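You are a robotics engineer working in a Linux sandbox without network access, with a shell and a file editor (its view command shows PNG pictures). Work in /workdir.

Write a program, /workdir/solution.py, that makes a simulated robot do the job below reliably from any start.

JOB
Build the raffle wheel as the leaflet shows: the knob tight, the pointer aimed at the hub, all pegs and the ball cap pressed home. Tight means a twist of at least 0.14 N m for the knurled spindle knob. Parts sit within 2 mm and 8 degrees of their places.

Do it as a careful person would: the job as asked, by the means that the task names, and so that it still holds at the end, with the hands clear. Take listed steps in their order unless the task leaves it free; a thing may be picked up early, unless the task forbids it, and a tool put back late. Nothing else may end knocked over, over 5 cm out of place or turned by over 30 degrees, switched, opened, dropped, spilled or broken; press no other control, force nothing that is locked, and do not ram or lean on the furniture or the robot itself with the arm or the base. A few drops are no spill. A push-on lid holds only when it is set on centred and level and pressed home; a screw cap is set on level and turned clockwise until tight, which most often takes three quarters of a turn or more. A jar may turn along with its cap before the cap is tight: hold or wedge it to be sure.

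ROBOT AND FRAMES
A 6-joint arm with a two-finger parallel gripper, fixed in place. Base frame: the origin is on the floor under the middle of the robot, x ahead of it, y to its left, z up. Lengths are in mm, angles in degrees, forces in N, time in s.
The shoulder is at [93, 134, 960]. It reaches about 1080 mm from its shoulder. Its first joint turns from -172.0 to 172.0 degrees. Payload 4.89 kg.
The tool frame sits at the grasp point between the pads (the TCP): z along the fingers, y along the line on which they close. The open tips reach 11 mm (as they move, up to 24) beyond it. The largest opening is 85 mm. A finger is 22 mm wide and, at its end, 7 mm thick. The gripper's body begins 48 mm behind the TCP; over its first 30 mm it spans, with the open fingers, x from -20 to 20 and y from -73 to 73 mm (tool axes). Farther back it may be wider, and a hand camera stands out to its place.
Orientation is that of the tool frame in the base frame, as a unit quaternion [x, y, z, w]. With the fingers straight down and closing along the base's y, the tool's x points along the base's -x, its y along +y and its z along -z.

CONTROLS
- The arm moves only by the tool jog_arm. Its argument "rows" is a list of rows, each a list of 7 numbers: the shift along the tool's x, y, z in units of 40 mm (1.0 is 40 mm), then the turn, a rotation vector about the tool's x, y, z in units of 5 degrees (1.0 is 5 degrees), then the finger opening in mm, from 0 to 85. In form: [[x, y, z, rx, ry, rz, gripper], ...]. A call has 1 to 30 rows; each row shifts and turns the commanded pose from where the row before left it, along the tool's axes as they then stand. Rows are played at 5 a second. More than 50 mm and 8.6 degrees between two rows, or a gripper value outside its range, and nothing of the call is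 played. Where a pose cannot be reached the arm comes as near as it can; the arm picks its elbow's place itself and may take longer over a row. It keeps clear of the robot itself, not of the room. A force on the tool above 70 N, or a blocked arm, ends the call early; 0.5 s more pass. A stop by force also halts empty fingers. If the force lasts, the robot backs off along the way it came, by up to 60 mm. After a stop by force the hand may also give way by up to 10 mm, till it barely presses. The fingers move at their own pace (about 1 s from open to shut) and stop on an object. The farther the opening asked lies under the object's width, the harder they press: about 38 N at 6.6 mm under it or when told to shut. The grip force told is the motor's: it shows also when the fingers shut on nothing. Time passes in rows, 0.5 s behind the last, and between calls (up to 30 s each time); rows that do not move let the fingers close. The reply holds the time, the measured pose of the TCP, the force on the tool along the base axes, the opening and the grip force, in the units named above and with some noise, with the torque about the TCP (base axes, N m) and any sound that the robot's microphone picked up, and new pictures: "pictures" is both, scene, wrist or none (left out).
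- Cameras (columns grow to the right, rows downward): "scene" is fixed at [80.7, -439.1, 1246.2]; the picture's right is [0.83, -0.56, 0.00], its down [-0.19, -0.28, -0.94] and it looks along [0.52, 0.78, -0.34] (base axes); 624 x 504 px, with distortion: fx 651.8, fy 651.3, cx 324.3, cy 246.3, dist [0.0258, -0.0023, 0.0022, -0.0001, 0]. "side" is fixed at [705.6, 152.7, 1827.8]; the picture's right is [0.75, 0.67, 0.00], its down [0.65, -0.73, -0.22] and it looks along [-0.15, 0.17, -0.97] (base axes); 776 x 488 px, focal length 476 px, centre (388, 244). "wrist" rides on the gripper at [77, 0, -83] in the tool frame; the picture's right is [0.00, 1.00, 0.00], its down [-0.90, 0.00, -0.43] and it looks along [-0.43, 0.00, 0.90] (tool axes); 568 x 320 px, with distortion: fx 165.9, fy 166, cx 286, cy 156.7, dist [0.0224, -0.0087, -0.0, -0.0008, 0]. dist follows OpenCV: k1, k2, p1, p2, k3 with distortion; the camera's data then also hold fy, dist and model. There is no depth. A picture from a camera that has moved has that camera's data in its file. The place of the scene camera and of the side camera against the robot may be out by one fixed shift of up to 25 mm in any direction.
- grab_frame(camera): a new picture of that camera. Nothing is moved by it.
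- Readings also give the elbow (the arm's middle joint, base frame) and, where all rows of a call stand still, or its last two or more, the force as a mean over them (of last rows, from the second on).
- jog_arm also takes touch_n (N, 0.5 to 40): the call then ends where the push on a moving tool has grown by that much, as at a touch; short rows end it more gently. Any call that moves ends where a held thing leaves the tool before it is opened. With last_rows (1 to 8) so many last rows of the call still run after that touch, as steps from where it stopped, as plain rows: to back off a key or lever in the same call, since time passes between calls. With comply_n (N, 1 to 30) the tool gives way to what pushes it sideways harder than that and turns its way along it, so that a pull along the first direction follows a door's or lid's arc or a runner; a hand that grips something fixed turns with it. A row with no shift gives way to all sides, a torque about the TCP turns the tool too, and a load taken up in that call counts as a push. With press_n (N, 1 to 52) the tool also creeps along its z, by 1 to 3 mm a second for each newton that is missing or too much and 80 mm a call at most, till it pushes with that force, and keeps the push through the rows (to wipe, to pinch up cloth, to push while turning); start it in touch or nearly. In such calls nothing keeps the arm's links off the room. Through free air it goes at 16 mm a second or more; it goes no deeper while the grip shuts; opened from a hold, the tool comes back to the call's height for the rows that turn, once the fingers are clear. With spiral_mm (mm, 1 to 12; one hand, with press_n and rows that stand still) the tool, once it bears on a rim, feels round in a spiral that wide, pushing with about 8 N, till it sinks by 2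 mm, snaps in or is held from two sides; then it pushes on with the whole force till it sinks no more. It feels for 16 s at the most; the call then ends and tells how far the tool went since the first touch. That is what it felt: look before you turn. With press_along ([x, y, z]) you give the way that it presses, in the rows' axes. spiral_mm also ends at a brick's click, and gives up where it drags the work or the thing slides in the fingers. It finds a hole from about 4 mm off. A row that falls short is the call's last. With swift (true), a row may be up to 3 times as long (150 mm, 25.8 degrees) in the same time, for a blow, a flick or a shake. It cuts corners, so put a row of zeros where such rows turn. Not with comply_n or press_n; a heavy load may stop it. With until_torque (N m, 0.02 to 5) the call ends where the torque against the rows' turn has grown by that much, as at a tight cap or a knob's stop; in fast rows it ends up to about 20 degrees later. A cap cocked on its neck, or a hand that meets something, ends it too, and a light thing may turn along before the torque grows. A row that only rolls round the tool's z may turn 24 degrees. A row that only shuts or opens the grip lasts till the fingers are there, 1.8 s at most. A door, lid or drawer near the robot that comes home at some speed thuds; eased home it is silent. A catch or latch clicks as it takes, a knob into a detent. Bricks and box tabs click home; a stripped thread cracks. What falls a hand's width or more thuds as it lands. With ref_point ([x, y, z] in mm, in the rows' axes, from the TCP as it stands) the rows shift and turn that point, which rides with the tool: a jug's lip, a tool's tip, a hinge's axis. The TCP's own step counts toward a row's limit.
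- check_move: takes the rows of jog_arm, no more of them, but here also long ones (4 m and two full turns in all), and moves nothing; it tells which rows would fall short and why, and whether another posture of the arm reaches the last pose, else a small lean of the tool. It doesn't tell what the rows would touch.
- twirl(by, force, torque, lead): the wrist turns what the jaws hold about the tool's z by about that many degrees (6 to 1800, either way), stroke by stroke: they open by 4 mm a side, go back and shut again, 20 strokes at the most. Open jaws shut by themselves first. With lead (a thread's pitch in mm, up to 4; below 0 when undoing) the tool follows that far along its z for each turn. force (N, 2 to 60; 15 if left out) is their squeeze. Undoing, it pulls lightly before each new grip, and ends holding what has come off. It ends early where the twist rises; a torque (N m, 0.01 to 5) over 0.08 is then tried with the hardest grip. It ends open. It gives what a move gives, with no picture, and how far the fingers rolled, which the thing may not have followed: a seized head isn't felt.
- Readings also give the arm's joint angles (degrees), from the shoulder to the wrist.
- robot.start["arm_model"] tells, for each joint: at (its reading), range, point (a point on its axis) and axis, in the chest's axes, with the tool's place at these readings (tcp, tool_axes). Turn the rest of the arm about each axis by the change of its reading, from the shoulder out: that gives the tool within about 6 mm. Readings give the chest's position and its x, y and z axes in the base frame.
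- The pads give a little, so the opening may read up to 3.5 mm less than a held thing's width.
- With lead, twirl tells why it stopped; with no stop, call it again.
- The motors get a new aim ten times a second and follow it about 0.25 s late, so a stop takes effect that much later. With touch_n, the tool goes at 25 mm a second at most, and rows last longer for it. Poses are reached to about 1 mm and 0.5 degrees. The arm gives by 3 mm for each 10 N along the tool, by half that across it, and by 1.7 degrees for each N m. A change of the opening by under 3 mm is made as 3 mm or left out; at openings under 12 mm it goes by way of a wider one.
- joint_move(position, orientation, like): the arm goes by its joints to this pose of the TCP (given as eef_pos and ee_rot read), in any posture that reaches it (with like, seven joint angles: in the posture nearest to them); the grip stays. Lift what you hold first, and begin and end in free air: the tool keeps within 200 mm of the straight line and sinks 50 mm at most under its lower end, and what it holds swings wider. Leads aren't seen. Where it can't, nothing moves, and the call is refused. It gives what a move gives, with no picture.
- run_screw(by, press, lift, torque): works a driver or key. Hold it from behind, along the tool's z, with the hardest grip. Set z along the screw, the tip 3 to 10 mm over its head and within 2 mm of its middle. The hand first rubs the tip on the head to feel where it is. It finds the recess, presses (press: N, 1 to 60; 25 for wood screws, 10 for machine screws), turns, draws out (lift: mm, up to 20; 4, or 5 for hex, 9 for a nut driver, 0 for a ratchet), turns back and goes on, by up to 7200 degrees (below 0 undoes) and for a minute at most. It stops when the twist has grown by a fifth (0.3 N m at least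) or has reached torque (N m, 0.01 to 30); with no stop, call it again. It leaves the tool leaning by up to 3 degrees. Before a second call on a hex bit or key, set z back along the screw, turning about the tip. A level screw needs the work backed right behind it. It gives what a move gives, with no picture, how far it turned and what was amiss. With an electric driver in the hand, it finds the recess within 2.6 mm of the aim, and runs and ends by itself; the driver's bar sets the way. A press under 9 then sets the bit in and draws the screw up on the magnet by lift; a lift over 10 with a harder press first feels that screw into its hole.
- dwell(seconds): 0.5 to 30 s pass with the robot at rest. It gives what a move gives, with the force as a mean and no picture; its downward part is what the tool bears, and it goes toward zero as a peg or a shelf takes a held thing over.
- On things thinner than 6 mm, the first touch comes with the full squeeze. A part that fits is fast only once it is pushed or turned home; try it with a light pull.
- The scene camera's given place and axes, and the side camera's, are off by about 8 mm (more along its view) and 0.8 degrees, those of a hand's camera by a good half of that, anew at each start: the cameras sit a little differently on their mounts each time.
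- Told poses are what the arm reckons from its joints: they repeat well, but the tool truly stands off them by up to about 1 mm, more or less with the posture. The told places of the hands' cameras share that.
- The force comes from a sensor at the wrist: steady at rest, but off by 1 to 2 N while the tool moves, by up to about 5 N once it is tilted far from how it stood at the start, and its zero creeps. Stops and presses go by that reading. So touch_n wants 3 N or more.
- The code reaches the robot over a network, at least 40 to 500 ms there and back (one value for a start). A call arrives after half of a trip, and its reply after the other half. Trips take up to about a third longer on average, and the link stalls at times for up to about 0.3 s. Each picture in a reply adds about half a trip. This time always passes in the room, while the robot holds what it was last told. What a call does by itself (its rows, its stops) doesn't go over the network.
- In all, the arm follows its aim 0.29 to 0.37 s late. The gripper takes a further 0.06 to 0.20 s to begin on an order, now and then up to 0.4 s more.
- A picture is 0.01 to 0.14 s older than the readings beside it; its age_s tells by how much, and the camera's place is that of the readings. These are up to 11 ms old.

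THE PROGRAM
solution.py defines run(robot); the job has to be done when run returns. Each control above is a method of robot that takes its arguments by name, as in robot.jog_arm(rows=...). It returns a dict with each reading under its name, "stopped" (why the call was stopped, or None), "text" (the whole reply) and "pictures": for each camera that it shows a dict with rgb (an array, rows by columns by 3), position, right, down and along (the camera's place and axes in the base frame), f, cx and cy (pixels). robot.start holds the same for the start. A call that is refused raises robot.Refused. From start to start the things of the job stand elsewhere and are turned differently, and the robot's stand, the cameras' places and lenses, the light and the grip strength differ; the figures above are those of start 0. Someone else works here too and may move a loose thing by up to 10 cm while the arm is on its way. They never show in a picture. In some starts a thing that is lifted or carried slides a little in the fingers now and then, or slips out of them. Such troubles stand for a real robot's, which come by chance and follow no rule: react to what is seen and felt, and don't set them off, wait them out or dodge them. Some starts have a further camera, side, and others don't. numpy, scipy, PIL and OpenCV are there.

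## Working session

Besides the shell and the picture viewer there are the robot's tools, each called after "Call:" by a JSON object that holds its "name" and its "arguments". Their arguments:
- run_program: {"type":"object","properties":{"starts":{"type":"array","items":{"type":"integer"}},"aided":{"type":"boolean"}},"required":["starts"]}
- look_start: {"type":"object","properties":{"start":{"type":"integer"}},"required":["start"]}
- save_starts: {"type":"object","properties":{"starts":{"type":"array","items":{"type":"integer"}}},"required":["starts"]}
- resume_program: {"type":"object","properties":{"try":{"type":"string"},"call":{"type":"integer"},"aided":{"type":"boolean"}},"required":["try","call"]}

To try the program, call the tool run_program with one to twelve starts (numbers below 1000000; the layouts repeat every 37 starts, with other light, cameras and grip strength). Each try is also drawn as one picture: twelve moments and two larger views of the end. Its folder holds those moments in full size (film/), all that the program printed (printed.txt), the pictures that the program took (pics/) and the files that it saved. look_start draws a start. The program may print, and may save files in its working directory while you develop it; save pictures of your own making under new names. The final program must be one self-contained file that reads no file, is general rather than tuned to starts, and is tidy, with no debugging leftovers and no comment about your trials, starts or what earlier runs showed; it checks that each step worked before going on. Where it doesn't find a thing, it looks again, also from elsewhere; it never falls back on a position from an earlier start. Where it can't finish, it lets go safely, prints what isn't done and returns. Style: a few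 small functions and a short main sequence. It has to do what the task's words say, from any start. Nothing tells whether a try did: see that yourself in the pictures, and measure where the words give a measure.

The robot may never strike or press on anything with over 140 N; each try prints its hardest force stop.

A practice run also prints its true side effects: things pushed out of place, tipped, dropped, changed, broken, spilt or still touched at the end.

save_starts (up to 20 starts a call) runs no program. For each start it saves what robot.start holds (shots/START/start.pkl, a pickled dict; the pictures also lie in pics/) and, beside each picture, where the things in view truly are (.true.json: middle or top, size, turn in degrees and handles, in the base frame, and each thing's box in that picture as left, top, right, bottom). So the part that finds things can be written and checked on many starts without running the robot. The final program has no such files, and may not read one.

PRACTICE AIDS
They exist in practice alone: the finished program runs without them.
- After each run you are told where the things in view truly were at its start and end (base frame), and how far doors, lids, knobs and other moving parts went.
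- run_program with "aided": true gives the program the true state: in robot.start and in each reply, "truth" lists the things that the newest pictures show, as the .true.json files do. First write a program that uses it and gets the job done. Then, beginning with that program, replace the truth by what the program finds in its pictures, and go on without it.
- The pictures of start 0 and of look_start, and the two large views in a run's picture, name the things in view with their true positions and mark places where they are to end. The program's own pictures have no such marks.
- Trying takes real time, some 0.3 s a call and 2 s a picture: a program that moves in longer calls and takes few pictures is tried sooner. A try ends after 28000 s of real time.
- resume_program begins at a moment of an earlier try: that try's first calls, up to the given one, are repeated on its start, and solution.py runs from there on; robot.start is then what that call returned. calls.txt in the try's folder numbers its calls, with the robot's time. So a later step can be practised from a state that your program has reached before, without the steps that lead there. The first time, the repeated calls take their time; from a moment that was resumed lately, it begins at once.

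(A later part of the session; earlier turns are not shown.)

```bash
cd /workdir; cat src/i_handle.py src/j_main.py
```

```text
# ---------------------------------------------------------------- picking up and laying down

def hide_others(bench, view, thing):
    """Masks what stands higher than a thing's foot and nearer to the camera, or on it."""
    eye = view.pose[:3, 3]
    for other in bench.things:
        if other.on is thing or other not in (thing, thing.on) and norm(other.middle - eye) < norm(thing.middle - eye):
            for solid in other.solids:
                if solid[:, 2].max() > thing.solids[0][:, 2].max() - 3:
                    view.hide(solid)
    return view


def measure(bench, views, thing, freedom=RESTING):
    views = [hide_others(bench, view, thing) for view in views]
    return surest(fit(views, thing, reaches, freedom) for reaches in (NEAR, FAR))


def refresh(bench, views, thing, freedom=RESTING):
    """Measures a thing anew where it was last seen."""
    found = measure(bench, views, thing, freedom)
    dbg("  refresh", thing.kind, found.score, found.middle - thing.middle, turn_between(thing.pose, found.pose))
    if min(found.score, fit(views[-1:], found, ()).score + 0.1) < 0.4:
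        raise Setback(f"the {thing.kind} is not where it was")
    bench.move(thing, found.pose @ inv(thing.pose))


def lower(arm, tool, force, stride):
    """Goes straight down to a pose, ending early at a touch; returns how far above the pose the tool is."""
    arm.glide(raised(tool, arm.pose[2, 3] - tool[2, 3] - 1.5), tool, stride=stride, touch_n=force)
    return arm.pose[2, 3] - tool[2, 3]


def reach_for(arm, bench, part, plan):
    """Brings the open fingers round a part, measuring its place on the way; beside a flat one they touch down."""
    arm.opening, views = widest_opening(bench.relief(without=part), part.pose @ plan.grip, plan.width), []
    turn = 20 if part.lying or part.kind in SYMMETRY else FIXED
    for height, play in ((70, FIXED), (25, 0.5)):
        travel(arm, bench, raised(part.pose @ plan.grip, height), settle=0 if views else 6)
        views.append(arm.look())
        refresh(bench, views, part, (20, 20, play, FIXED, FIXED, turn))
    tool, hand = part.pose @ plan.grip, hand_points(arm.opening)
    gap = carry(tool, hand)[:, 2].min() - part.foot
    depth = gap + 4 if gap < 4 else 0
    if lower(arm, raised(tool, 5), 6, 5) > 2 or lower(arm, raised(tool, -depth), 4, 1.3) > depth + 2:
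        raise Setback(f"the fingers met something on their way to the {part.kind}")
    if depth and arm.reply["stopped"]:
        dbg("  touched", carry(arm.pose, hand)[:, 2].min() - part.foot, part.foot - bench.table)
        part.pose = raised(part.pose, np.clip(carry(arm.pose, hand)[:, 2].min() - part.foot, -1.5, 1.5))
        refresh(bench, views, part, (20, 20, FIXED, FIXED, FIXED, turn))


def holding(arm):
    return arm.held is not None and abs(arm.reply["width"] - arm.held_width) < 4


def check_hold(arm):
    if not holding(arm):
        raise Setback(f"the {arm.held.kind} is not in the fingers")


def take_hold(arm, bench, part, plan):
    reach_for(arm, bench, part, plan)
    arm.fingers(0)
    arm.held = Thing(part.kind, pose(turn=turn_between(arm.pose, part.pose @ plan.grip) * (0, 1, 0)) @ inv(plan.grip))
    arm.held.pose[::2, 3] = (inv(arm.pose) @ part.pose)[::2, 3]  # across the pads the fingers centre and square it
    arm.taken_from, arm.held_width = part.pose, plan.width
    dbg("  grip", arm.reply["width"], arm.reply["force"], (arm.pose - part.pose @ plan.grip)[:3, 3])
    check_hold(arm)


def pick_up(arm, bench, part, plan):
    take_hold(arm, bench, part, plan)
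    bench.things.remove(part)
    if part.foot < bench.table + 3:
        bench.vacated.append(part.middle)
    if not arm.shift(UP * 16, stride=5, touch_n=18):
        raise Setback(f"the {part.kind} did not come along")


def let_go(arm, bench, placed=None):
    """Opens and rises; placed is the part as it now rests."""
    arm.fingers(max(widest_opening(bench.relief(), arm.pose, arm.held_width), arm.opening))
    arm.held = None
    bench.things += [placed] if placed else []
    arm.shift(UP * 8, UP * 30, stride=12)


def put_down(arm, bench, rest):
    tool = rest @ inv(arm.held.pose)
    travel(arm, bench, raised(tool, 14), settle=6)
    lower(arm, raised(tool, -1), 5, 2)
    check_hold(arm)
    bench.vacated = [place for place in bench.vacated if norm(place - rest[:3, 3]) > 50]
    let_go(arm, bench, Thing(arm.held.kind, rest))


# ---------------------------------------------------------------- building in

def look_past_load(arm):
    """Notes whether the part has slid in the fingers, and returns the picture with the part masked."""
    check_hold(arm)
    view = arm.look()
    from_hand = copy(view)
    from_hand.pose = inv(arm.pose) @ view.pose
    play, least = ((1.5, FIXED, 1.5, FIXED, FIXED, FIXED), 2.2) if arm.held.kind in SAG else ((1.5, FIXED, 1.5, FIXED, 3, FIXED), 1.2)
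    found = surest(fit([from_hand], arm.held, reaches, play) for reaches in (NEAR, FAR))
    before, after = (from_hand.project(np.vstack(thing.solids)) for thing in (arm.held, found))
    dbg("  in hand", fit([from_hand], arm.held, ()).score, found.score, norm(after - before, axis=1).mean(), found.middle - arm.held.middle, turn_between(np.eye(4), found.pose @ inv(arm.held.pose))[1])
    if norm(after - before, axis=1).mean() > least and found.score > max(fit([from_hand], arm.held, ()).score + 0.1, 0.4):
        dbg("  SLID")
        arm.held = found
    for solid in arm.held.solids:
        view.hide(carry(arm.pose, solid))
    return view


def vantage(arm, bench, tool, point):
    """A tool pose shifted sideways to where the camera looks most steeply on a point, past hand and load."""
    view = look_past_load(arm)
    shifts = level_grid((0, 0, 0), 200, 20).reshape(-1, 3)
    marks = carry(arm.pose @ inv(tool), point + circle(12, 0) - shifts[:, None])
    hidden = 1 - sample(view.clear, view.project(marks)).mean(1)
    aslant = norm((tool @ inv(arm.pose) @ view.pose)[:2, 3] + shifts[:, :2] - point[:2], axis=1)
    tools = [pose(shift) @ tool for shift in shifts]
    cost = bench.relief(wary=True).cost(tools, arm.reply["width"], 20, arm.held)[0]
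    return tools[np.argmin(cost + 3000 * hidden + aslant + 0.3 * norm(shifts, axis=1))]


def fit_pin(view, base, kind):
    shifts = level_grid((0, 0, 0), 1.5, 1.5).reshape(-1, 3)
    return surest(fit([view], Thing(kind, pose(shift) @ base.pose), NEAR, SLIDING) for shift in shifts)


def find_pin(bench, view, kind):
    """Measures the base by its outline, and more finely by the top of the spindle or the post."""
    base = bench.one("base")
    seen = measure(bench, [deepcopy(view)], base)
    pin = surest(fit_pin(view, start, kind) for start in (base, seen))
    dbg("  pin", pin.score, (pin.pose - base.pose)[:3, 3], "base", seen.score, (seen.pose - base.pose)[:3, 3])
    if seen.score < 0.4 and pin.score < 0.53:
        raise Setback("the base is not where it was")
    bench.move(base, (pin if pin.score > 0.35 else seen).pose @ inv(base.pose))


def line_up(arm, bench, holder, seat):
    """Measures the seat and holds the part just over it; returns the tool's pose for the part at home."""
    pin = PINS.get(arm.held.kind)
    entry = SOLIDS[pin][-1][:, 2].max() - seat[2, 3] if pin else SHANK  # how far up the part meets its seat

    def tool():
        return holder.pose @ seat @ inv(arm.held.pose)

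    home = (holder.pose @ seat)[:3, 3]
    travel(arm, bench, vantage(arm, bench, raised(tool(), bench.table + 95 - home[2]), home + UP * entry), settle=6)
    view = look_past_load(arm)
    if pin:
        find_pin(bench, view, pin)
    else:
        refresh(bench, [view], holder, ROCKING)
    travel(arm, bench, raised(tool(), entry + 8), settle=6, guarded=True)
    views = [view, look_past_load(arm)]
    if not pin:
        refresh(bench, views, holder, ROCKING)
    return tool()


def slides_on(arm, tool, kind):
    """Lowers a loose part: the knob as far as its thread, a thin one only till the fingertips are nearly down."""
    end, enough = {"collar": (2, 3), "washer": (1.5, 3), "knob": (0, 10)}.get(kind, (-2, 2.2))
    for force in (5, 9):
        height = end + lower(arm, raised(tool, end), force + 3 * (kind == "wheel"), 2.5)
        dbg("   slide", force, height, arm.reply["force"])
        if height < enough:
            return True
    return False


def press(arm, tool, limit, deepest):
    """Goes down step by step till the part snaps in or resists; returns how far it sank under load."""
    unloaded, heights, push = arm.reply["force"][2], [], 0
    while push < limit and arm.pose[2, 3] > tool[2, 3] + deepest and "snap" not in arm.heard and len(heights) < 25:
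        if not arm.shift(-UP * np.clip((limit + 1 - push) / 4, 1.1, 2.5)):
            break
        push = arm.reply["force"][2] - unloaded
        heights += [arm.pose[2, 3]] * bool(heights or push > 2.5)
        dbg("   press", limit, arm.pose[2, 3] - tool[2, 3], push, arm.heard)
    return np.ptp(heights or [0])


def sinks_in(arm, tool, kind):
    """Tries a peg or the cap with a push that cannot slide it in the fingers; if it enters, it is pushed on."""
    force, doubt, beyond = (22, 4.5, 1) if arm.held else (48, 2.5, 3)
    if press(arm, tool, 8, -1) < 1.5 and arm.pose[2, 3] - tool[2, 3] > SHANK - SAG[kind] - doubt:
        return False
    press(arm, tool, force, -SAG[kind] - beyond)
    return True


def press_home(arm, bench, part):
    """Presses on a part's top with the shut fingertips."""
    top = carry(part.pose, UP * SOLIDS[part.kind][-1][:, 2].max())
    choices = list(product(range(0, 360, 30), (0, 15)))
    tools = [hand_pose(top, yaw, lean) @ pose(-UP * fingertip(0)) for yaw, lean in choices]
    cost, joints = bench.relief(without=part).cost(tools, 0, 50)
    cost += [9 * lean for _, lean in choices] + 0.2 * np.nan_to_num(np.abs(joints - arm.joints).max(1))
    arm.opening, tool = 0, tools[cost.argmin()]
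    travel(arm, bench, raised(tool, 10), settle=6, guarded=True)
    sinks_in(arm, tool, part.kind)
    arm.shift(UP * 40, stride=10)
    if "snap" not in arm.heard:
        raise Setback(f"the {part.kind} did not snap home")


def tighten(arm, home):
    """Screws the knob down till it is tight; should it bind on the way, it is taken off again."""
    for _ in range(6):
        arm.reply = arm.robot.twirl(by=720, force=15, torque=0.2, lead=1.25)
        height = (arm.pose @ arm.held.pose - home)[2, 3]
        dbg("   twirl", arm.reply["stopped"], height)
        if "torque asked" in str(arm.reply["stopped"]):
            if height < 3.5:
                return
            arm.reply = arm.robot.twirl(by=-1800, force=30, lead=-1.25)
            break
    raise Setback("the knob did not get tight")


def likeliest_offset(expected, misses, scale):
    """Where the seat most likely is, along and across the hand, given the offsets at which the part caught."""
    offsets = level_grid(expected, 3 * scale, 0.2 * scale).reshape(-1, 3)
    odds = np.exp(-norm((offsets - expected) / (1.5, 1.1, 1) / scale, axis=1) ** 2)
    for miss in misses:
        odds *= 1 - 0.9 * np.exp(-norm((offsets - miss) / scale, axis=1) ** 2)
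    return offsets[odds.argmax()]


def feel_home(arm, bench, holder, seat):
    """Takes the held part home; where it catches, it is lifted off and tried a little to the side."""
    kind, misses = arm.held.kind, []
    goes_home, scale = (sinks_in, 1) if kind in SAG else (slides_on, 0.7)
    for _ in range(10):
        tool = line_up(arm, bench, holder, seat)
        above, axes = arm.pose[2, 3] - tool[2, 3], level(yaw=heading(tool[:, 1]) - 90)[:3, :3]
        expected = arm.offsets.setdefault((kind, round(tool[2, 0] / 0.4)), np.zeros(3))
        aim = pose(axes @ likeliest_offset(expected, misses, scale)) @ tool
        for drop in (3, 4.7, 6.5):  # each step corrects the side error that the last one left
            arm.glide(raised(aim, above - drop), stride=2)
        offset = ((arm.pose - tool) @ arm.held.pose)[:3, 3] @ axes * (1, 1, 0)
        dbg("   aimed", ((arm.pose - aim) @ arm.held.pose)[:3, 3])
        arm.heard = ""
        is_home = goes_home(arm, aim, kind)
        dbg("   try", offset[0], offset[1], is_home, ((arm.pose - aim) @ arm.held.pose)[:3, 3], arm.reply["force"])
        check_hold(arm)
        if is_home:
            expected += (offset - expected) / (2 if misses else 4)
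            return
        misses.append(offset)
        arm.shift(UP * (tool[2, 3] + above - arm.pose[2, 3]), stride=6)
    raise Setback(f"the {kind} did not go home")


def confirm(arm, bench, part):
    """Looks whether a loose-fitting part sits on its pin, as the base may have been shifted at the last moment."""
    view, base = arm.look(), bench.one("base")
    seen, pin = fit([view], part), fit_pin(view, base, PINS[part.kind])
    under = pin if pin.score > 0.5 else fit([hide_others(bench, view, base)], base)
    dbg("  confirm", seen.score, pin.score, under.score, (seen.pose - under.pose @ pose(SEATS[part.kind]))[:3, 3], turn_between(part.pose, seen.pose)[2])
    if min(seen.score, under.score) < 0.3 or apart(seen.pose, under.pose @ pose(SEATS[part.kind])) > 6:
        raise Setback(f"the {part.kind} was not seen in its place")


def build_in(arm, bench, holder, seat):
    """Fits the held part; it counts as built in only once that has been felt, heard or seen."""
    feel_home(arm, bench, holder, seat)
    part = Thing(arm.held.kind, holder.pose @ seat)
    if part.kind == "knob":
        tighten(arm, part.pose)
    let_go(arm, bench, part)
    if part.kind in SAG and "snap" not in arm.heard:
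        press_home(arm, bench, part)
    if part.kind not in ("knob", *SAG):
        confirm(arm, bench, part)
    part.on = holder


def make_room_for_pointer(arm, bench):
    """Turns the wheel by a peg, if need be, till the pointer's tongue fits between two pegs."""
    base, wheel = bench.one("base"), bench.one("wheel")
    for _ in range(3):
        refresh(bench, [look_at(arm, bench, wheel.middle)], wheel, ROCKING)
        error = wrap(heading(base.pose[:, 0]) - heading(wheel.pose[:, 0]), 30)
        dbg("  wheel off by", error)
        if abs(error) < 7:
            return
        motion = about(wheel.middle, np.r_[0, 0, 0, 0, 0, error])
        peg = min(bench.all("peg"), key=lambda peg: abs(norm(peg.middle - SHOULDER) - 600))
        plan = best_grip(arm, bench.relief(without=peg), peg, motion @ peg.pose[None])
        if plan.cost < np.inf:
            reach_for(arm, bench, peg, plan)
            arm.fingers(plan.width + 2)
            arm.follow([motion @ arm.pose], 1.5, touch_n=8)
            arm.shift(UP * 40, stride=6)
            bench.move(wheel, motion)
    raise Setback("a peg stands in the pointer's way")


def advance(arm, bench, kind):
    """Builds in one part of a kind, or lays it where it can be gripped for that. Stray pegs come first."""
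    if kind == "pointer":
        make_room_for_pointer(arm, bench)
    holder, seats = homes(bench, kind)
    loose = [part for part in bench.all(kind) if not part.built_in]
    for part in sorted(loose, key=lambda part: (part.on is not None, part.foot < bench.table + 10, -part.score)):
        plan = best_delivery(arm, bench.relief(without=part), part, holder.pose @ seats)
        dbg(kind, part.middle, part.lying, "cost", plan.cost)
        if plan.cost < np.inf:
            pick_up(arm, bench, part, plan)
            return build_in(arm, bench, holder, inv(holder.pose) @ plan.goal)
        plan = best_stopover(arm, bench, part, holder.pose @ seats)
        dbg(" stopover", plan.cost)
        if plan.cost < np.inf:
            pick_up(arm, bench, part, plan)
            return put_down(arm, bench, plan.goal)
    raise Setback(f"the {kind} cannot be gripped" if loose else f"no {kind} was found")


# ---------------------------------------------------------------- the job

def free_hand(arm, bench):
    """Lays down what the hand holds, and rises."""
    try:
        if holding(arm):
            return put_down(arm, bench, arm.taken_from)
    except Setback as setback:
        print(f"Could not lay the part down: {setback}")
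    let_go(arm, bench)


def run(robot):
    arm, bench = Arm(robot), Bench()
    setbacks, surveyed = [], False
    for _ in range(100):
        steps = bench.steps_left()
        if not steps or setbacks.count(steps) >= 6:
            break
        try:
            if not arm.errors.all():
                get_bearings(arm, bench, len(setbacks))
            if not surveyed:
                survey(arm, bench, len(setbacks))
                surveyed = True
            else:
                advance(arm, bench, steps[0])
        except (Setback, robot.Refused) as setback:
            print(f"Setback: {setback}")
            dbg("SETBACK", setback)
            setbacks, surveyed = setbacks + [steps], False
            free_hand(arm, bench)
    arm.shift(UP * 60)
    print(f"Not done: {', '.join(bench.steps_left())}" if bench.steps_left() else "The raffle wheel is built.")
```

```bash
cd /workdir; cat src/a_geo.py src/b_kit.py src/c_arm.py
```

```text
"""Builds the raffle wheel: collar, wheel, washer, knob, twelve pegs, pillar, pointer and ball cap.

Things are found by their colour and measured by fitting their outlines to the hand camera's pictures.
Lengths are in mm, angles in degrees and forces in N; a pose is a 4 x 4 matrix in the base frame.
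"""
from copy import copy, deepcopy
from dataclasses import dataclass, replace
from functools import cache
from itertools import combinations, product

import cv2
import numpy as np
from numpy.linalg import inv, norm
from scipy.optimize import least_squares
from scipy.spatial.transform import Rotation


class Setback(Exception):
    """An attempt did not work; the step may be tried again."""


# ---------------------------------------------------------------- geometry

UP = np.array([0.0, 0.0, 1.0])


def pose(place=(0, 0, 0), turn=(0, 0, 0)):
    """The pose at a place, turned by a rotation vector."""
    result = np.eye(4)
    result[:3, :3] = cv2.Rodrigues(np.radians(np.array(turn, float)))[0]
    result[:3, 3] = place
    return result


def level(place=(0, 0, 0), yaw=0):
    return pose(place, UP * yaw)


def hand_pose(place, yaw, lean):
    """Fingers down, then leaning towards the heading yaw; a lean below zero raises the camera."""
    return level(place, yaw) @ pose(turn=(0, 180 - lean, 0))


def raised(frame, height):
    return pose(UP * height) @ frame


def carry(frame, points):
    return np.asarray(points) @ frame[:3, :3].T + frame[:3, 3]


def unit(vector):
    return vector / (norm(vector, axis=-1, keepdims=True) + 1e-9)


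def heading(vector):
    return np.degrees(np.arctan2(vector[1], vector[0]))


def wrap(angle, period=360):
    return (angle + period / 2) % period - period / 2


def turn_between(first, second):
    return Rotation.from_matrix(first[:3, :3].T @ second[:3, :3]).as_rotvec(degrees=True)


def apart(first, second):
    """The level distance between two poses."""
    return norm(first[:2, 3] - second[:2, 3])


def circle(radius, z, x=0, y=0):
    angle = np.linspace(0, 2 * np.pi, 21 + int(radius))
    return np.column_stack([x + radius * np.cos(angle), y + radius * np.sin(angle), z + 0 * angle])


def square(half_x, half_y, z, x=0):
    return np.array([[x + i * half_x, j * half_y, z] for i, j in ((1, 1), (-1, 1), (-1, -1), (1, -1), (1, 1))], float)


def lathe(*profile):
    return np.vstack([circle(radius, z) for radius, z in profile])


def block(half_x, half_y, bottom, top, x=0):
    return np.vstack([square(half_x, half_y, bottom, x), square(half_x, half_y, top, x)])


# ---------------------------------------------------------------- the kit

# A thing's frame lies at its foot, on its bore, with z up as it is built in. The base's x runs from spindle to post.
BASE_TOP, DISC_TOP, POST_X, SHANK = 20.4, 11.5, 150, 9
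WHEEL_HOLES = np.array([carry(level(yaw=15 + 30 * k), (98, 0, DISC_TOP)) for k in range(12)])
RACK_HOLES = np.array([(x, y, 15) for x in (-69, -23, 23, 69) for y in (-46, 0, 46)], float)
ORDER = ["collar", "wheel", "washer", "knob"] + 12 * ["peg"] + ["pillar", "pointer", "cap"]
SEATS = {"collar": (0, 0, 20.4), "wheel": (0, 0, 30.4), "washer": (0, 0, 62.4), "knob": (0, 0, 68),
         "pillar": (POST_X, 0, 20.4), "pointer": (POST_X, 0, 50.4), "cap": (POST_X, 0, 60.4)}
PINS = {kind: "post" if x else "spindle" for kind, (x, _, _) in SEATS.items()}
SAG = {"peg": 4, "cap": 0}  # the parts that snap in, and how far their seat gives way under the push
SYMMETRY = {"pointer": 360, "pillar": 90, "wheel": 30}  # the other parts are round
TILTS = {  # at which a part can come to rest, the usual one first
    "collar": (0, 90), "washer": (0,), "knob": (0, 47, 90, 180), "peg": (90, 0, 180),
    "pillar": (0, 90), "pointer": (0,), "cap": (0, 84),
}
GRIPS = {  # how high on its axis a part is held, how far below that the fingers reach, its width, and the best lean
    "collar": (7, 6, 32, 0), "wheel": (24, 10, 40, 0), "washer": (4, 3, 30, 0), "knob": (11.5, 7, 30, 0),
    "peg": (28, 14, 12, -35), "pillar": (21, 12, 26, -5), "pointer": (7, 6, 26, 0), "cap": (14, 8, 18, -20),
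}

SOLIDS = {  # convex pieces
    "base": [block(155, 125, 0, BASE_TOP, 25), lathe((5, 20), (5, 67)), lathe((4, 67), (4, 79), (3, 80)),
             block(4.8, 4.8, 20, 60, POST_X), lathe((3.6, 60), (3.6, 68)) + (POST_X, 0, 0)],
    "rack": [block(88, 65, 0, 15)],
    "collar": [lathe((16, 0), (16, 10))],
    "wheel": [lathe((110, 0), (110, DISC_TOP)), lathe((20, DISC_TOP), (20, 32))],
    "washer": [lathe((15, 0), (15, 5))],
    "knob": [lathe((9, 0), (9, 6.5)), lathe((15, 6.5), (15, 16.5), (8, 19.2), (1, 20))],
    "peg": [lathe((2.2, 0), (3, 1), (3, SHANK)), lathe((6, SHANK), (6, 24), (5.6, 31.5), (4.3, 33))],
    "pillar": [block(13, 13, 0, 30)],
    "pointer": [block(13, 13, 0, 10), np.vstack([block(0, 9.5, 0, 10, -13), block(0, 3.5, 0, 10, -36)]),
                block(11.5, 1.2, 0, 10, -47.5)],
    "cap": [lathe((7.5, 0), (7.5, 9)), lathe(*[(9 * np.cos(a), 14 + 9 * np.sin(a)) for a in np.linspace(-0.6, 1.5, 9)])],
    "fingers": [np.array([(i * x, side * y, z) for i in (1, -1) for y in (43.3, 49.4)  # wide open, in the tool frame
                          for x, z in ((9.3, 11), (11.4, 0), (11.4, -26))]) for side in (1, -1)],
    "spindle": [lathe((5, 66.5), (4.5, 68)), lathe((3.5, 68), (3.5, 80))],  # its bright top only
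    "post": [block(4.8, 4.8, 59, 59.5, POST_X), lathe((3.6, 59.5), (3.6, 69)) + (POST_X, 0, 0)],
}
MARKS = {  # lines on upper faces
    "base": [],
    "rack": [circle(3.6, z, x, y) for x, y, z in RACK_HOLES],
    "collar": [circle(6, 10)],
    "wheel": [circle(2.75, z, x, y) for x, y, z in WHEEL_HOLES]
             + [hole * [(0.35, 0.35, 1), (0.94, 0.94, 1)] for hole in WHEEL_HOLES],
    "washer": [circle(5.4, 5)],
    "pillar": [square(5.5, 5.5, 30)],
    "pointer": [square(5.5, 5.5, 10)],
    "spindle": [circle(3.3, 80)],
    "post": [circle(3.5, 69, POST_X)],
}
UNDERSIDES = {"knob": [circle(9, 0), circle(4, 0)], "cap": [circle(3.8, 0)], "pillar": [square(5.5, 5.5, 0)]}


@dataclass(eq=False)
class Thing:
    kind: str
    pose: np.ndarray
    score: float = 0.0
    on: object = None  # the Thing that it is fitted to

    @property
    def solids(self):
        sunk = self.kind == "peg" and self.on is not None
        return [carry(self.pose, solid) for solid in SOLIDS[self.kind][sunk:]]

    @property
    def lying(self):
        return abs(self.pose[2, 2]) < 0.7

    @property
    def built_in(self):
        return self.on is not None and self.on.kind != "rack"

    @property
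    def foot(self):
        return np.vstack(self.solids)[:, 2].min()

    @property
    def middle(self):
        points = np.vstack(SOLIDS[self.kind])
        return carry(self.pose, (points.min(0) + points.max(0)) / 2)


def at_rest(kind, place, yaw, tilt):
    """A thing on a level top, with its middle over a place."""
    thing = Thing(kind, level(yaw=yaw) @ pose(turn=(0, -tilt, 0)))
    return Thing(kind, pose(place - np.r_[thing.middle[:2], thing.foot]) @ thing.pose)


# ---------------------------------------------------------------- the arm

SHOULDER = np.array([60.0, 0.0, 960.0])  # on the first joint's axis
UPPER_ARM, FOREARM, SIDESTEP, WRIST, HAND = 425.0, 392.0, 134.0, 100.0, 242.1
JOINT_RANGE = np.array([[-166, -10, 10, -60, 20, -167], [166, 108, 160, 268, 160, 167]])
PAD = 11  # half a finger's width


def forward(joints):
    q1, q2, q3, q4, q5, q6 = np.radians(joints)
    out, side = np.array([np.cos(q1), np.sin(q1), 0]), np.array([-np.sin(q1), np.cos(q1), 0])
    upper, fore, link = (np.sin(a) * out + np.cos(a) * UP for a in (q2, q2 + q3, q2 + q3 - q4 + np.pi / 2))
    z = np.sin(q5) * np.cross(side, link) + np.cos(q5) * side
    x = np.sin(q6) * np.cross(link, z) - np.cos(q6) * link
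    place = SHOULDER + UPPER_ARM * upper + FOREARM * fore + SIDESTEP * side + WRIST * link + HAND * z
    return np.vstack([np.column_stack([x, np.cross(z, x), z, place]), (0, 0, 0, 1)])


def postures(tools):
    """For an array of tool poses: the joint angles (nan where out of reach) and points along wrist and forearm."""
    x, z = tools[:, :3, 0], tools[:, :3, 2]
    wrist = tools[:, :3, 3] - HAND * z - SHOULDER
    with np.errstate(invalid="ignore"):
        q1 = np.arctan2(wrist[:, 1], wrist[:, 0]) - np.arcsin(SIDESTEP / norm(wrist[:, :2], axis=1))
        out = np.column_stack([np.cos(q1), np.sin(q1), 0 * q1])
        side = np.cross(UP, out)
        pitch = np.arctan2(-(z * out).sum(1), -z[:, 2])
        link = np.cos(pitch)[:, None] * out - np.sin(pitch)[:, None] * UP
        end = wrist - WRIST * link - SIDESTEP * side
        q3 = np.arccos(((end ** 2).sum(1) - UPPER_ARM ** 2 - FOREARM ** 2) / (2 * UPPER_ARM * FOREARM))
    q2 = np.arctan2((end * out).sum(1), end[:, 2]) - np.arctan2(FOREARM * np.sin(q3), UPPER_ARM + FOREARM * np.cos(q3))
    q6 = np.arctan2((x * np.cross(link, z)).sum(1), -(x * link).sum(1))
    joints = np.degrees(np.column_stack([q1, q2, q3, q2 + q3 - pitch, np.arccos((z * side).sum(1)), q6]))
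    within = ((joints > JOINT_RANGE[0]) & (joints < JOINT_RANGE[1])).all(1) & ((wrist * out).sum(1) > 120)
    joints[~within] = np.nan
    elbow = UPPER_ARM * (np.sin(q2)[:, None] * out + np.cos(q2)[:, None] * UP)
    links = [wrist + 60 * z, wrist - 20 * z, wrist - WRIST * link, end + 60 * side, end, 0.7 * end + 0.3 * elbow]
    return joints, np.nan_to_num(np.stack(links, 1)) + SHOULDER


def fingertip(opening):
    """How far the fingers reach beyond the grasp point."""
    return np.interp(opening, (14, 30, 45, 60, 85), (24.5, 24.0, 22.2, 18.8, 11.3))


def hand_boxes(opening):
    """Fingers, body and camera as (x, y, z) ranges in the tool frame."""
    gap, tip = opening / 2, fingertip(opening)
    finger = [((-PAD, PAD), (gap, gap + 7.5), (tip - 38, tip)), ((-7.5, 7.5), (gap + 2, gap + 12), (tip - 10, tip - 5)),
              ((-7.5, 7.5), (gap + 2, gap + 15), (tip - 19, tip - 10)), ((-14, 14), (gap + 2, gap + 15), (tip - 45, tip - 19)),
              ((-20, 20), (gap + 2, gap + 30), (tip - 62, tip - 42)), ((-20, 20), (4 + gap / 2, 62 + gap / 4), (-78, tip - 62))]
    mirrored = [(x, (-y[1], -y[0]), z) for x, y, z in finger]
    body = [((-40, 40), (-42, 42), (-150, -72)), ((-60, -35), (-30, 30), (-120, -70)), ((40, 101), (-19, 19), (-113, -75))]
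    return finger + mirrored + body


def trued(joints, errors):
    """The small motion that takes a told pose to the real one, given the zero errors of four joints."""
    return forward(joints + np.r_[0, errors[6:], 0]) @ inv(forward(joints))


class Arm:
    def __init__(self, robot):
        self.robot, self.reply = robot, robot.start
        self.mount = inv(self.told) @ View(robot.start["pictures"]["wrist"]).pose  # the camera in the tool frame
        self.errors = np.zeros(10)  # of the camera's mount (shift, turn) and of four joints' zeros
        self.opening, self.heard = 85.0, ""
        self.held = None  # a Thing, with its pose in the tool frame
        self.held_width, self.taken_from = 0.0, None
        self.offsets = {}  # for each kind and lean: how far off their aim the parts went home

    @property
    def joints(self):
        return np.delete(self.reply["joint angles"], 2)

    @property
    def told(self):
        return pose(self.reply["eef_pos"], Rotation.from_quat(self.reply["ee_rot"]).as_rotvec(degrees=True))

    @property
    def pose(self):
        return trued(self.joints, self.errors) @ self.told

    def play(self, steps, **options):
        """Plays steps (shift and turn in the tool's axes); tells whether they all ran."""
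        rows = [[*(np.asarray(step) / (40, 40, 40, 5, 5, 5)).tolist(), float(self.opening)] for step in steps]
        for first in range(0, len(rows), 30):
            self.reply = self.robot.jog_arm(rows=rows[first:first + 30], **options)
            self.heard += str(self.reply.get("heard", ""))
            if self.reply["stopped"] or "out of reach" in self.reply["text"]:
                return False
        return True

    def follow(self, path, stride=45.0, **options):
        steps, here = [], self.pose
        for goal in path:
            count = int(max(norm(goal[:3, 3] - here[:3, 3]) / stride, norm(turn_between(here, goal)) / 8.4)) + 1
            shift, turn = (goal[:3, 3] - here[:3, 3]) / count, turn_between(here, goal) / count
            for _ in range(count):
                steps.append(np.r_[shift @ here[:3, :3], turn])
                here = here @ pose(steps[-1][:3], turn)
        return self.play(steps, **options)

    def shift(self, *legs, **options):
        return self.follow([pose(total) @ self.pose for total in np.cumsum(legs, axis=0)], **options)

    def glide(self, *goals, **options):
        """Takes the load's foot or the fingertips through poses without turning, as the wrist sticks on a slight turn."""
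        tip = self.held.pose[:3, 3] if self.held else UP * fingertip(self.opening)
        return self.follow([pose(carry(goal, tip) - carry(self.pose, tip)) @ self.pose for goal in goals], **options)

    def fingers(self, opening):
        self.opening = opening
        self.play([np.zeros(6)])

    def look(self):
        picture = self.robot.grab_frame(camera="wrist")["pictures"]["wrist"]
        return View(picture, self)
```

```bash
cd /workdir; cat src/f_bench.py src/g_survey.py src/h_plan.py
```

```text
# ---------------------------------------------------------------- keeping clear

CELL, MAP_REACH = 2, 1300
MAST = block(150, 170, 0, 2000, -300)  # the robot's own body, behind the arm


class Bench:
    """What is known of the table and of the things on it."""

    def __init__(self):
        self.table = 750.0  # a table's usual height, until it is measured
        self.leaflet = [block(MAP_REACH, MAP_REACH, 0, self.table + LEAFLET_TOP)]  # anywhere, until it is found
        self.things = []
        self.vacated = []  # places on the table where parts lay

    def all(self, kind):
        return [thing for thing in self.things if thing.kind == kind]

    def one(self, kind):
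        return self.all(kind)[0]

    def steps_left(self):
        built = [thing.kind for thing in self.things if thing.built_in]
        return [kind for number, kind in enumerate(ORDER) if ORDER[:number].count(kind) >= built.count(kind)]

    def move(self, thing, motion):
        thing.pose = motion @ thing.pose
        for rider in self.things:
            if rider.on is thing:
                self.move(rider, motion)

    def relief(self, without=None, wary=False):
        """A wary relief allows for things having been shifted since they were seen."""
        solids = [MAST] + self.leaflet + [solid for thing in self.things if thing is not without for solid in thing.solids]
        solids += [carry(base.pose, block(180, 105, 0, 82, 75)) for base in self.all("base") if wary]
        return Relief(self.table + 40 * wary, solids)


class Relief:
    """Height maps of the table top, in which everything is widened by a margin."""

    def __init__(self, table, solids):
        heights = np.full((2 * MAP_REACH // CELL,) * 2, table, np.float32)
        for solid in sorted(solids, key=lambda solid: solid[:, 2].max()):
            cv2.fillConvexPoly(heights, cv2.convexHull(self.cells(solid)), max(solid[:, 2].max(), table))
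        self.maps = {margin: cv2.dilate(heights, cv2.getStructuringElement(cv2.MORPH_ELLIPSE, (margin + 1,) * 2))
                     for margin in (0, 2, 4, 6, 12)}
        self.maps[50] = cv2.dilate(heights, np.ones((51, 51)))

    @staticmethod
    def cells(points):
        return ((points[..., :2] + MAP_REACH) / CELL + 0.5).clip(0, 2 * MAP_REACH // CELL - 1).astype(np.int32)

    def height(self, points, margin):
        cells = self.cells(points)
        return self.maps[margin][cells[..., 1], cells[..., 0]]

    def depth(self, points, margin):
        """How deep the lowest of the points lies in anything."""
        return (self.height(points, margin) - points[..., 2]).max(-1)

    def check(self, tools, hand, margins):
        """For tool poses: the joint angles, and for each margin how deep hand or arm would be in anything."""
        tools = np.array(tools)
        joints, links = postures(tools)
        points = hand @ tools[:, :3, :3].transpose(0, 2, 1) + tools[:, None, :3, 3]
        return joints, np.maximum([self.depth(points, margin) for margin in margins], self.depth(links - 72 * UP, 50))

    def cost(self, tools, opening, headroom=0, held=None):
        """How cramped each tool pose is; infinite where it collides or, with that much headroom, is out of reach."""
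        joints, depths = self.check(tools, hand_points(opening, held), (0, 2, 6, 12))
        above = postures(raised(np.array(tools), headroom))[0]
        stretched, folded = 30 - np.minimum(joints, above)[:, 2], np.maximum(joints, above)[:, 2] - 140
        cost = [100, 60, 15] @ (depths[1:] > 0) + 2 * np.maximum(stretched, folded).clip(0)
        return np.where((depths[0] < 0) & (folded < 14), cost, np.inf), joints


@cache
def box_surface(box):
    grid = np.array(list(product(*(np.linspace(low, high, int((high - low) / 12) + 2) for low, high in box))))
    return grid[(grid[:, :, None] == np.array(box)).any((1, 2))]


def hand_points(opening, held=None):
    """Points over the surface of the hand and of what it holds, in the tool frame."""
    return np.vstack([box_surface(box) for box in hand_boxes(opening)] + (held.solids if held else []))


def arcs(start, goal):
    """Ways between two tool poses: turning either way round, and drawing in or straightening up on the way."""
    yaws = [heading(tool[:3, 1]) - 90 for tool in (start, goal)]
    leans = [turn_between(hand_pose(UP, yaw, 0), tool) for yaw, tool in zip(yaws, (start, goal))]
    inward = unit((SHOULDER - (start + goal)[:3, 3] / 2) * (1, 1, 0))
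    short = wrap(yaws[1] - yaws[0])
    for draw, straighten, turn in product((0, 100, -100, 220, -220), (0, 1), (short, short - np.copysign(360, short))):
        swing = np.hypot(turn, norm(leans[1] - leans[0]) + straighten * 3 * max(map(norm, leans)))
        rows = int(max(np.hypot(norm((goal - start)[:3, 3]), 3.2 * draw) / 41, swing / 8.2)) + 1
        yield [hand_pose(((1 - t) * start + t * goal)[:3, 3] + inward * draw * np.sin(np.pi * t), yaws[0] + t * turn, 0)
               @ pose(turn=((1 - t) * leans[0] + t * leans[1]) * (1 - straighten * np.sin(np.pi * t)))
               for t in np.linspace(0, 1, 2 * rows + 1)]


def travel(arm, bench, goal, settle=0, guarded=False):
    """Goes over everything to a pose and comes down on it, at least by settle; if guarded, a touch ends the descent."""
    relief, routes = bench.relief(wary=apart(arm.pose, goal) > 60), []
    hand = hand_points(max(arm.opening, arm.reply["width"]), arm.held)
    for path in map(np.array, sorted(arcs(arm.pose, raised(goal, settle)), key=len)):
        if routes and len(path) > min(routes, key=lambda route: route[0])[0]:
            break
        needed = path[:, 2, 3] + relief.check(path, hand, (12,))[1][0] + 12
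        ramps = needed - 8 * np.maximum(np.abs(np.subtract.outer(*[range(len(path))] * 2)) - 3, 0)
        path[:, 2, 3] = np.maximum(path[:, 2, 3], ramps.max(1))
        joints = postures(path)[0][1:]
        joints = joints[np.isfinite(joints[:9, 0]).argmax():]  # the arm may begin just outside the range that is kept to
        if np.abs(np.diff(joints, axis=0, prepend=[arm.joints])).max() < 45:
            routes.append((len(path) + max(needed.max() - bench.table - 160, 0) / 4, path))
    if not routes:
        raise Setback("there is no free way for the arm")
    path = min(routes, key=lambda route: route[0])[1]
    rise, fall = path[0, 2, 3] - arm.pose[2, 3], path[-1, 2, 3] - goal[2, 3]
    down = [raised(goal, height) for height in (fall, fall / 2, min(fall / 4, 3), 0) if fall > 2]
    over = [path[0]] * (2 if rise > 4 else 0) + list(path[2::2])
    if not (arm.follow(over) and arm.follow(down[1:], 5, touch_n=10) if guarded else arm.follow(over + down)):
        raise Setback(arm.reply["stopped"] or "the arm fell short")


def viewpoints(arm, bench, point, distance):
    """Tool poses that show a point just past the fingers, the steepest and nearest views first."""
    eye = np.array([77, 0, -83]) + distance * unit(np.array([-0.26, 0, 1]))
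    choices = list(product(range(0, 360, 15), (10, -5, -17, -30, -42, -55)))
    tools = [hand_pose(point, yaw, lean) @ pose(-eye) for yaw, lean in choices]
    cost, joints = bench.relief(wary=True).cost(raised(np.array(tools), -10), arm.opening, 50)
    cost += [abs(lean + 17) for _, lean in choices] + 0.2 * np.nan_to_num(np.abs(joints - arm.joints).max(1))
    return [tools[i] for i in np.argsort(cost) if cost[i] < np.inf]


def look_at(arm, bench, point):
    """A picture of a point, from farther off or less steeply where the arm cannot do better."""
    for inward, distance in ((0, 230), (0, 300), (100, 230), (200, 300)):
        tools = viewpoints(arm, bench, point + inward * unit((SHOULDER - point) * (1, 1, 0)), distance)
        if tools:
            travel(arm, bench, tools[0])
            break
    return arm.look()


# ---------------------------------------------------------------- looking round

def overview(arm, bench, bearing, radius):
    place = carry(level(SHOULDER * (1, 1, 0), bearing), (radius, 0, bench.table + LEAFLET_TOP + 40))
    travel(arm, bench, hand_pose(place, bearing + 90, -12))
    return arm.look()


def sweep(arm, bench, attempt):
    """Pictures from high up, along an arc over the base."""
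    way = (bench.one("base").middle - SHOULDER)[:2]
    radius = np.clip(norm(way) - 50, 480, 700)
    bearings = heading(way) + np.degrees(np.linspace(-400, 400, 8) / radius) * (1 + 0.15 * (attempt % 3))
    if heading(arm.pose[:3, 3] - SHOULDER) > heading(way):
        bearings = bearings[::-1]
    return [overview(arm, bench, bearing, radius) for bearing in bearings]


def locate(bench, views, kind, sure=0.45):
    """Finds the base, the wheel or the rack in the pictures and notes its place; tells whether it was found."""
    known = bench.all(kind)
    found = [fit(nearest_views(views, thing.middle), thing, FAR) for thing in known]
    if not found or found[0].score < 0.6:
        height = known[0].pose[2, 3] if known and known[0].on else bench.table
        others = [thing.solids[0] for thing in bench.things if thing.kind in LARGE[:LARGE.index(kind)]]
        below = np.mean([view.pose[:3, 3] for view in views], 0)
        found += find(views, ways_to_lie(kind, height), Relief(height, others), below, 750, 8)
    dbg(kind, np.array([t.score for t in found]))
    best = surest(found)
    if not best or best.score < sure:
        return False
    if known:
        bench.move(known[0], best.pose @ inv(known[0].pose))
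    else:
        bench.things.append(best)
    return True


def locate_all(bench, views, kinds, sure=0.45):
    for kind in kinds:
        if not locate(bench, views, kind, sure):
            raise Setback(f"the {kind} was not found")


def views_round(arm, bench, point, count, distance=220):
    """Pictures of a point from sides as unlike as the arm can reach."""
    tools = viewpoints(arm, bench, point, distance) + viewpoints(arm, bench, point, distance + 50)
    chosen = tools[:1]
    for _ in tools[1:count]:
        chosen.append(max(tools, key=lambda tool: min(norm(turn_between(tool, other)) + 100 * norm((tool - other)[:3, 2])
                                                      for other in chosen)))
    views = []
    for tool in sorted(chosen, key=lambda tool: -arm.joints[5] * postures(tool[None])[0][0, 5]):
        travel(arm, bench, tool)
        views.append(arm.look())
    return views or [look_at(arm, bench, point)]


def place_camera(arm, views):
    """Measures roughly where the camera sits, from the open fingers, which stand out in the mean of the pictures."""
    blend = copy(views[0])
    blend.rgb, blend.clear, blend.pose = np.mean([view.rgb for view in views], 0), np.ones_like(blend.clear), arm.mount
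    starts = [Thing("fingers", pose(shift)) for shift in product((-5, 0, 5), repeat=3)]
    fingers = surest(fit([blend], start, FAR, (20, 20, 20, FIXED, FIXED, FIXED)) for start in starts)
    dbg("fingers", fingers.score, -fingers.pose[:3, 3] @ arm.mount[:3, :3])
    if fingers.score > 0.5:
        arm.errors[:3] = -fingers.pose[:3, 3] @ arm.mount[:3, :3]
    return [view.correct(arm.errors) for view in views]


def calibrate(arm, bench):
    """Measures the errors of camera and joints, and the table's height, from pictures of the lying wheel."""
    wheel, spread = bench.one("wheel"), np.repeat((40, 6, 2.5), (3, 3, 4))
    views = views_round(arm, bench, wheel.middle, 8)
    locate_all(bench, views[-1:], ["wheel"], sure=0.35)

    def motion(guess):
        return about(wheel.middle, np.r_[guess[10:13], 0, 0, guess[13]])

    def gaps(guess, matches):
        pixels = [misfit(view.correct(guess[:10]), matched, motion(guess)) for view, matched in zip(views, matches)]
        return np.concatenate(pixels + 30 * [guess[:10] / spread])

    for reach in (7, 4, 2.5, 1.5, 1.2):
        matches = [match(view.correct(arm.errors), wheel, reach) for view in views]
        best = least_squares(gaps, np.r_[arm.errors, np.zeros(4)], loss="soft_l1", f_scale=reach / 6, args=[matches]).x
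        arm.errors, wheel.pose = best[:10], motion(best) @ wheel.pose
    dbg("cal", arm.errors.round(2), wheel.pose[2, 3], [round(float(fit([view], wheel, ()).score), 2) for view in views])
    if fit(views, wheel, ()).score < 0.7:
        arm.errors = np.zeros(10)
        raise Setback("the pictures of the wheel do not agree")
    bench.table = bench.one("base").pose[2, 3] = wheel.pose[2, 3]


def get_bearings(arm, bench, attempt):
    """Finds base, wheel and leaflet, beginning where the scene camera looks, and calibrates the hand camera."""
    scene = arm.robot.start["pictures"]["scene"]
    eye, along = np.array(scene["position"]), np.array(scene["along"])
    aim = heading(eye + along * (bench.table - eye[2]) / along[2] - SHOULDER)
    bench.things = []
    if not any(locate(bench, [overview(arm, bench, aim + offset + 7 * attempt, 520)], "base")
               for offset in (0, 20, -20, 40, -40, 60, -60, 80, -80)):
        raise Setback("the base was not found")
    views = place_camera(arm, sweep(arm, bench, attempt))
    locate_all(bench, views, ("base", "wheel"), sure=0.2)
    bench.leaflet = find_leaflet(views, bench.table)
    calibrate(arm, bench)


def standing_pegs(views, holder, holes):
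    """A peg for each hole, the surest first."""
    pegs = []
    for hole in holes:
        peg = Thing("peg", holder.pose @ pose(hole - SHANK * UP), on=holder)
        near = nearest_views(views, peg.middle)
        peg = fit(near, peg, (2, 1.5), SLIDING)
        pegs.append(replace(peg, score=peg.score - 0.3 * (holder.kind == "rack" and stands_out(near, peg) < 0.1)))
    dbg("standing", holder.kind, np.sort([peg.score for peg in pegs]))
    return sorted(pegs, key=lambda peg: -peg.score)


def note_threaded_part(bench, views, kind):
    """A part that slipped from the fingers may have fallen onto its pin, and even home."""
    base = bench.one("base")
    home = base.pose @ pose(SEATS[kind])
    part = surest(fit(views, Thing(kind, raised(home, height)), NEAR, (1, 1, 5, FIXED, FIXED, 5)) for height in range(0, 50, 4))
    dbg("threaded", kind, part.score, stands_out(views, part), (part.pose - home)[:3, 3])
    if part.score > 0.55 and (kind in LARGE or stands_out(views, part) > 0.1) and apart(part.pose, home) < 4:
        is_home = part.foot < home[2, 3] + 2 and kind not in ("knob", "cap")
        bench.things = [thing for thing in bench.things if thing.kind != kind]
        bench.things.append(replace(part, pose=home, on=base) if is_home else part)


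def note_pegs(bench, views, pegs_in):
    """Notes the pegs in the rack, those that were pressed into the wheel, and any that merely stands on a hole."""
    in_wheel = standing_pegs(views, bench.one("wheel"), WHEEL_HOLES)
    perched = [fit(nearest_views(views, peg.middle), Thing("peg", raised(peg.pose, SHANK)), NEAR, (2, 2, 2, FIXED, FIXED, FIXED))
               for peg in in_wheel[pegs_in:]]
    dbg("perched", np.sort([peg.score for peg in perched]))
    bench.things += in_wheel[:pegs_in] + [peg for peg in perched if peg.score > 0.55]
    bench.things += [peg for peg in standing_pegs(views, bench.one("rack"), RACK_HOLES) if peg.score > 0.45]


def examine(arm, bench, thing):
    """What a doubtful find turns out to be from close by; it may be a part that has toppled."""
    views, ground = views_round(arm, bench, thing.middle, 3, 180), bench.relief()
    found = [part for tilt in TILTS[thing.kind]
             for part in find(views, ways_to_lie(thing.kind, thing.foot, tilt), ground, thing.middle, 40, 1, 7)]
    dbg(" examine", thing.kind, thing.score, thing.middle, [(round(part.score, 2), round(part.pose[2, 2], 1)) for part in found])
    return surest(found) or replace(thing, score=0)


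def note_loose_parts(arm, bench, views, fallen):
    """Looks on the table, and on what stands on it, for the parts not accounted for; one kind may have fallen."""
    large, ground = [bench.one(kind) for kind in LARGE], bench.relief()
    tops = [(bench.table, large[0].middle, 750)] + [(thing.solids[0][:, 2].max(), thing.middle, 200) for thing in large]

    def is_new(part):
        is_missed = len(bench.all(part.kind)) < ORDER.count(part.kind)
        return is_missed and all(norm(part.middle - other.middle) > 11 for other in bench.things)

    for kind in ("collar", "pointer", "pillar", "knob", "washer", "cap", "peg"):  # the least mistakable first
        missing = ORDER.count(kind) - len(bench.all(kind))
        tilts = TILTS[kind] if kind == fallen != "peg" else TILTS[kind][:1]
        found = [part for (height, middle, reach), tilt in product(tops, tilts) if missing > 0 for part in
                 find(views, ways_to_lie(kind, height, tilt), ground, middle, reach, 2 if reach < 300 else 4 + 2 * missing)]
        dbg(kind, missing, np.sort([t.score for t in found])[::-1][:missing + 2])
        for part in sorted(found, key=lambda part: -part.score)[:missing + 3]:
            if is_new(part) and (part.score < 0.62 or len(tilts) > 1):
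                part = examine(arm, bench, part)
            if is_new(part) and part.score > 0.48:
                bench.things.append(part)


def survey(arm, bench, attempt):
    """Looks over the whole table, from other places at each attempt, and lists what is on it."""
    pegs_in, due = sum(peg.built_in for peg in bench.all("peg")), bench.steps_left()[0]
    views = sweep(arm, bench, attempt)
    locate_all(bench, views, ["base"])
    base = bench.one("base")
    close = views_round(arm, bench, base.middle, 3)
    locate_all(bench, close, ["base"], sure=0.25)
    bench.things = [thing for thing in bench.things if thing.kind in LARGE or thing.on is base]
    if attempt and due != "peg":
        note_threaded_part(bench, close, due)
    views += close
    locate_all(bench, views, ["wheel", "rack"])
    rack = bench.one("rack")
    row = heading(rack.middle - base.middle) + 25 * attempt
    for thing, radius, angles in ((base, 190, (90, 230, 290)), (rack, 150, (-144, -72, 0, 72, 144))):
        views += [look_at(arm, bench, carry(level(thing.middle, row + angle), (radius, 0, 0))) for angle in angles]
    note_pegs(bench, views, pegs_in)
    note_loose_parts(arm, bench, views, due if attempt else None)
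    dbg_bench(arm, bench)


# ---------------------------------------------------------------- choosing a grip

SLACKS = (12, 8, 5)  # by how much the open fingers are wider than the part, as far as there is room
LEANS = (-55, -45, -30, -15, 0, 15, 30, 45, 55)
CHANCE = np.random.default_rng(0)  # so that a second attempt differs from the first


@dataclass
class Hold:
    penalty: float
    along: float  # the point on the part's axis
    room: float  # how far below that point the fingers reach
    width: float
    yaws: np.ndarray
    leans: tuple = LEANS
    inset: float = PAD  # of that point from the pads' edge, at most


@dataclass
class Plan:
    cost: float = np.inf
    grip: np.ndarray = None  # the tool's pose in the part's frame
    width: float = 0.0
    goal: np.ndarray = None  # where the part is taken


def cheapest(plans):
    return min(plans, key=lambda plan: plan.cost, default=Plan())


def symmetry(kind):
    """The turns about its axis that leave a part as good as it was."""
    return [level(yaw=yaw) for yaw in range(0, 360, SYMMETRY.get(kind, 15))]


def holds(part):
    """Ways to hold a part. Where there is no room beside a lying one, it is pinched end to end, even askew."""
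    along, room, width, _ = GRIPS[part.kind]
    if not part.lying:
        yaws = heading(part.pose[:, 0]) + np.arange(0, 360, {"pointer": 180, "pillar": 90}.get(part.kind, 15))
        return [Hold(0, along, room, width, yaws)]
    yaws, room = heading(part.pose[:, 2]) + np.array([0, 180]), min(room, width / 2 - 1.2)
    length = SOLIDS[part.kind][-1][:, 2].max()
    across = [Hold(100 * (1 - share), share * along, room, width, yaws) for share in (1, 0.75, 0.45)]
    endwise = Hold(80, length / 2, room, length, yaws + 90)
    askew = [replace(endwise, penalty=80 + 3 * skew, yaws=np.r_[yaws + 90 - skew, yaws + 90 + skew]) for skew in (15, 30)]
    by_the_edge = [replace(hold, penalty=hold.penalty + 30, leans=(-15, -4, 4, 15), inset=4.5) for hold in (endwise, askew[0])]
    return [*across, endwise, *askew, *by_the_edge]


def grasps(part, hold, lean):
    """Tool poses that hold a part in the lowest corner of the pads."""
    sin, cos = abs(np.sin(np.radians(lean))), np.cos(np.radians(lean))
    inset = min(hold.inset, hold.room / (2 * sin + 1e-9))
    in_pad = np.array([np.sign(lean) * (PAD - inset), 0, fingertip(hold.width) - (hold.room - inset * sin) / cos])
    return np.array([hand_pose(carry(part.pose, UP * hold.along), yaw, lean) @ pose(-in_pad) for yaw in hold.yaws])


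def awkwardness(relief, kind, width, tools):
    """Besides being cramped, a tool pose is awkward when it leans otherwise than suits the kind of part."""
    cost, joints = relief.cost(tools, width + min(SLACKS), 70)
    cost += 70 * np.abs(tools[:, 2, 0] + np.sin(np.radians(GRIPS[kind][3]))) + CHANCE.uniform(0, 6, len(tools))
    cost -= 120 * (kind in PINS) * tools[:, 2, 0].clip(max=0)  # a lowered camera sees the pins badly
    return cost, np.nan_to_num(joints)


def best_grip(arm, relief, part, goals, upright=False):
    """The easiest way to take a part to any of the goals."""
    best = Plan()
    for hold, lean in ((hold, lean) for hold in holds(part) for lean in ([0] if upright else hold.leans)):
        if hold.penalty > best.cost:
            continue
        tools = grasps(part, hold, lean)
        costs, joints = awkwardness(relief, part.kind, hold.width, tools)
        costs += hold.penalty + 0.1 * np.abs(joints - arm.joints).max(1)
        for pick in np.argsort(costs)[:2]:
            grip = inv(part.pose) @ tools[pick]
            ends = goals @ grip
            usable = (ends[:, 2, 2] < -0.45) & (np.abs(ends[:, 2, 1]) < 0.1)
            if costs[pick] < best.cost and usable.any():
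                totals, end_joints = awkwardness(relief, part.kind, hold.width, ends[usable])
                totals = 1.5 * totals + costs[pick] + 0.1 * np.abs(end_joints - joints[pick]).max(1)
                best = cheapest([best, Plan(totals.min(), grip, hold.width, goals[usable][totals.argmin()])])
    return best


def widest_opening(relief, tool, width):
    """The opening that leaves as much room outside the fingers as between them and the part."""
    free = [slack for slack in SLACKS[:-1] if relief.depth(carry(tool, hand_points(width + slack)), slack // 2) < 0]
    return width + max(free, default=SLACKS[-1])


def homes(bench, kind):
    """What a kind is fitted to, and the poses on that in which it is home."""
    if kind != "peg":
        return bench.one("base"), pose(SEATS[kind]) @ symmetry(kind)
    wheel = bench.one("wheel")
    seats = [pose(hole - SHANK * UP) for hole in WHEEL_HOLES]
    empty = [seat for seat in seats if all(apart(peg.pose, wheel.pose @ seat) > 20 for peg in bench.all(kind) if peg.on is wheel)]
    return wheel, np.vstack([seat @ symmetry(kind) for seat in empty])


def best_delivery(arm, relief, part, goals):
    """The easiest way straight home; only a peg is taken there from lying, and the knob is held for turning."""
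    return best_grip(arm, relief, part, goals, part.kind == "knob") if part.kind == "peg" or part.pose[2, 2] > 0.9 else Plan()


def best_stopover(arm, bench, part, goals):
    """The easiest way to lay a part, where something lay before, so that it can be taken on from there.

    A toppled part is stood up; one that is upside down is first laid on its side.
    """
    relief, best = bench.relief(without=part), Plan()
    upside_down = part.pose[2, 2] < -0.7
    for place, yaw in product([part.middle, *bench.vacated], range(0, 360, 45)):
        rest = at_rest(part.kind, np.r_[place[:2], bench.table], yaw, 90 if upside_down or part.kind == "peg" else 0)
        if relief.depth(np.vstack(rest.solids), 12) < 1:
            onward = 0 if upside_down else best_delivery(arm, relief, rest, goals).cost
            if onward < best.cost:
                plan = best_grip(arm, relief, part, rest.pose @ symmetry(part.kind))
                best = cheapest([best, replace(plan, cost=plan.cost + onward)])
    return best
```

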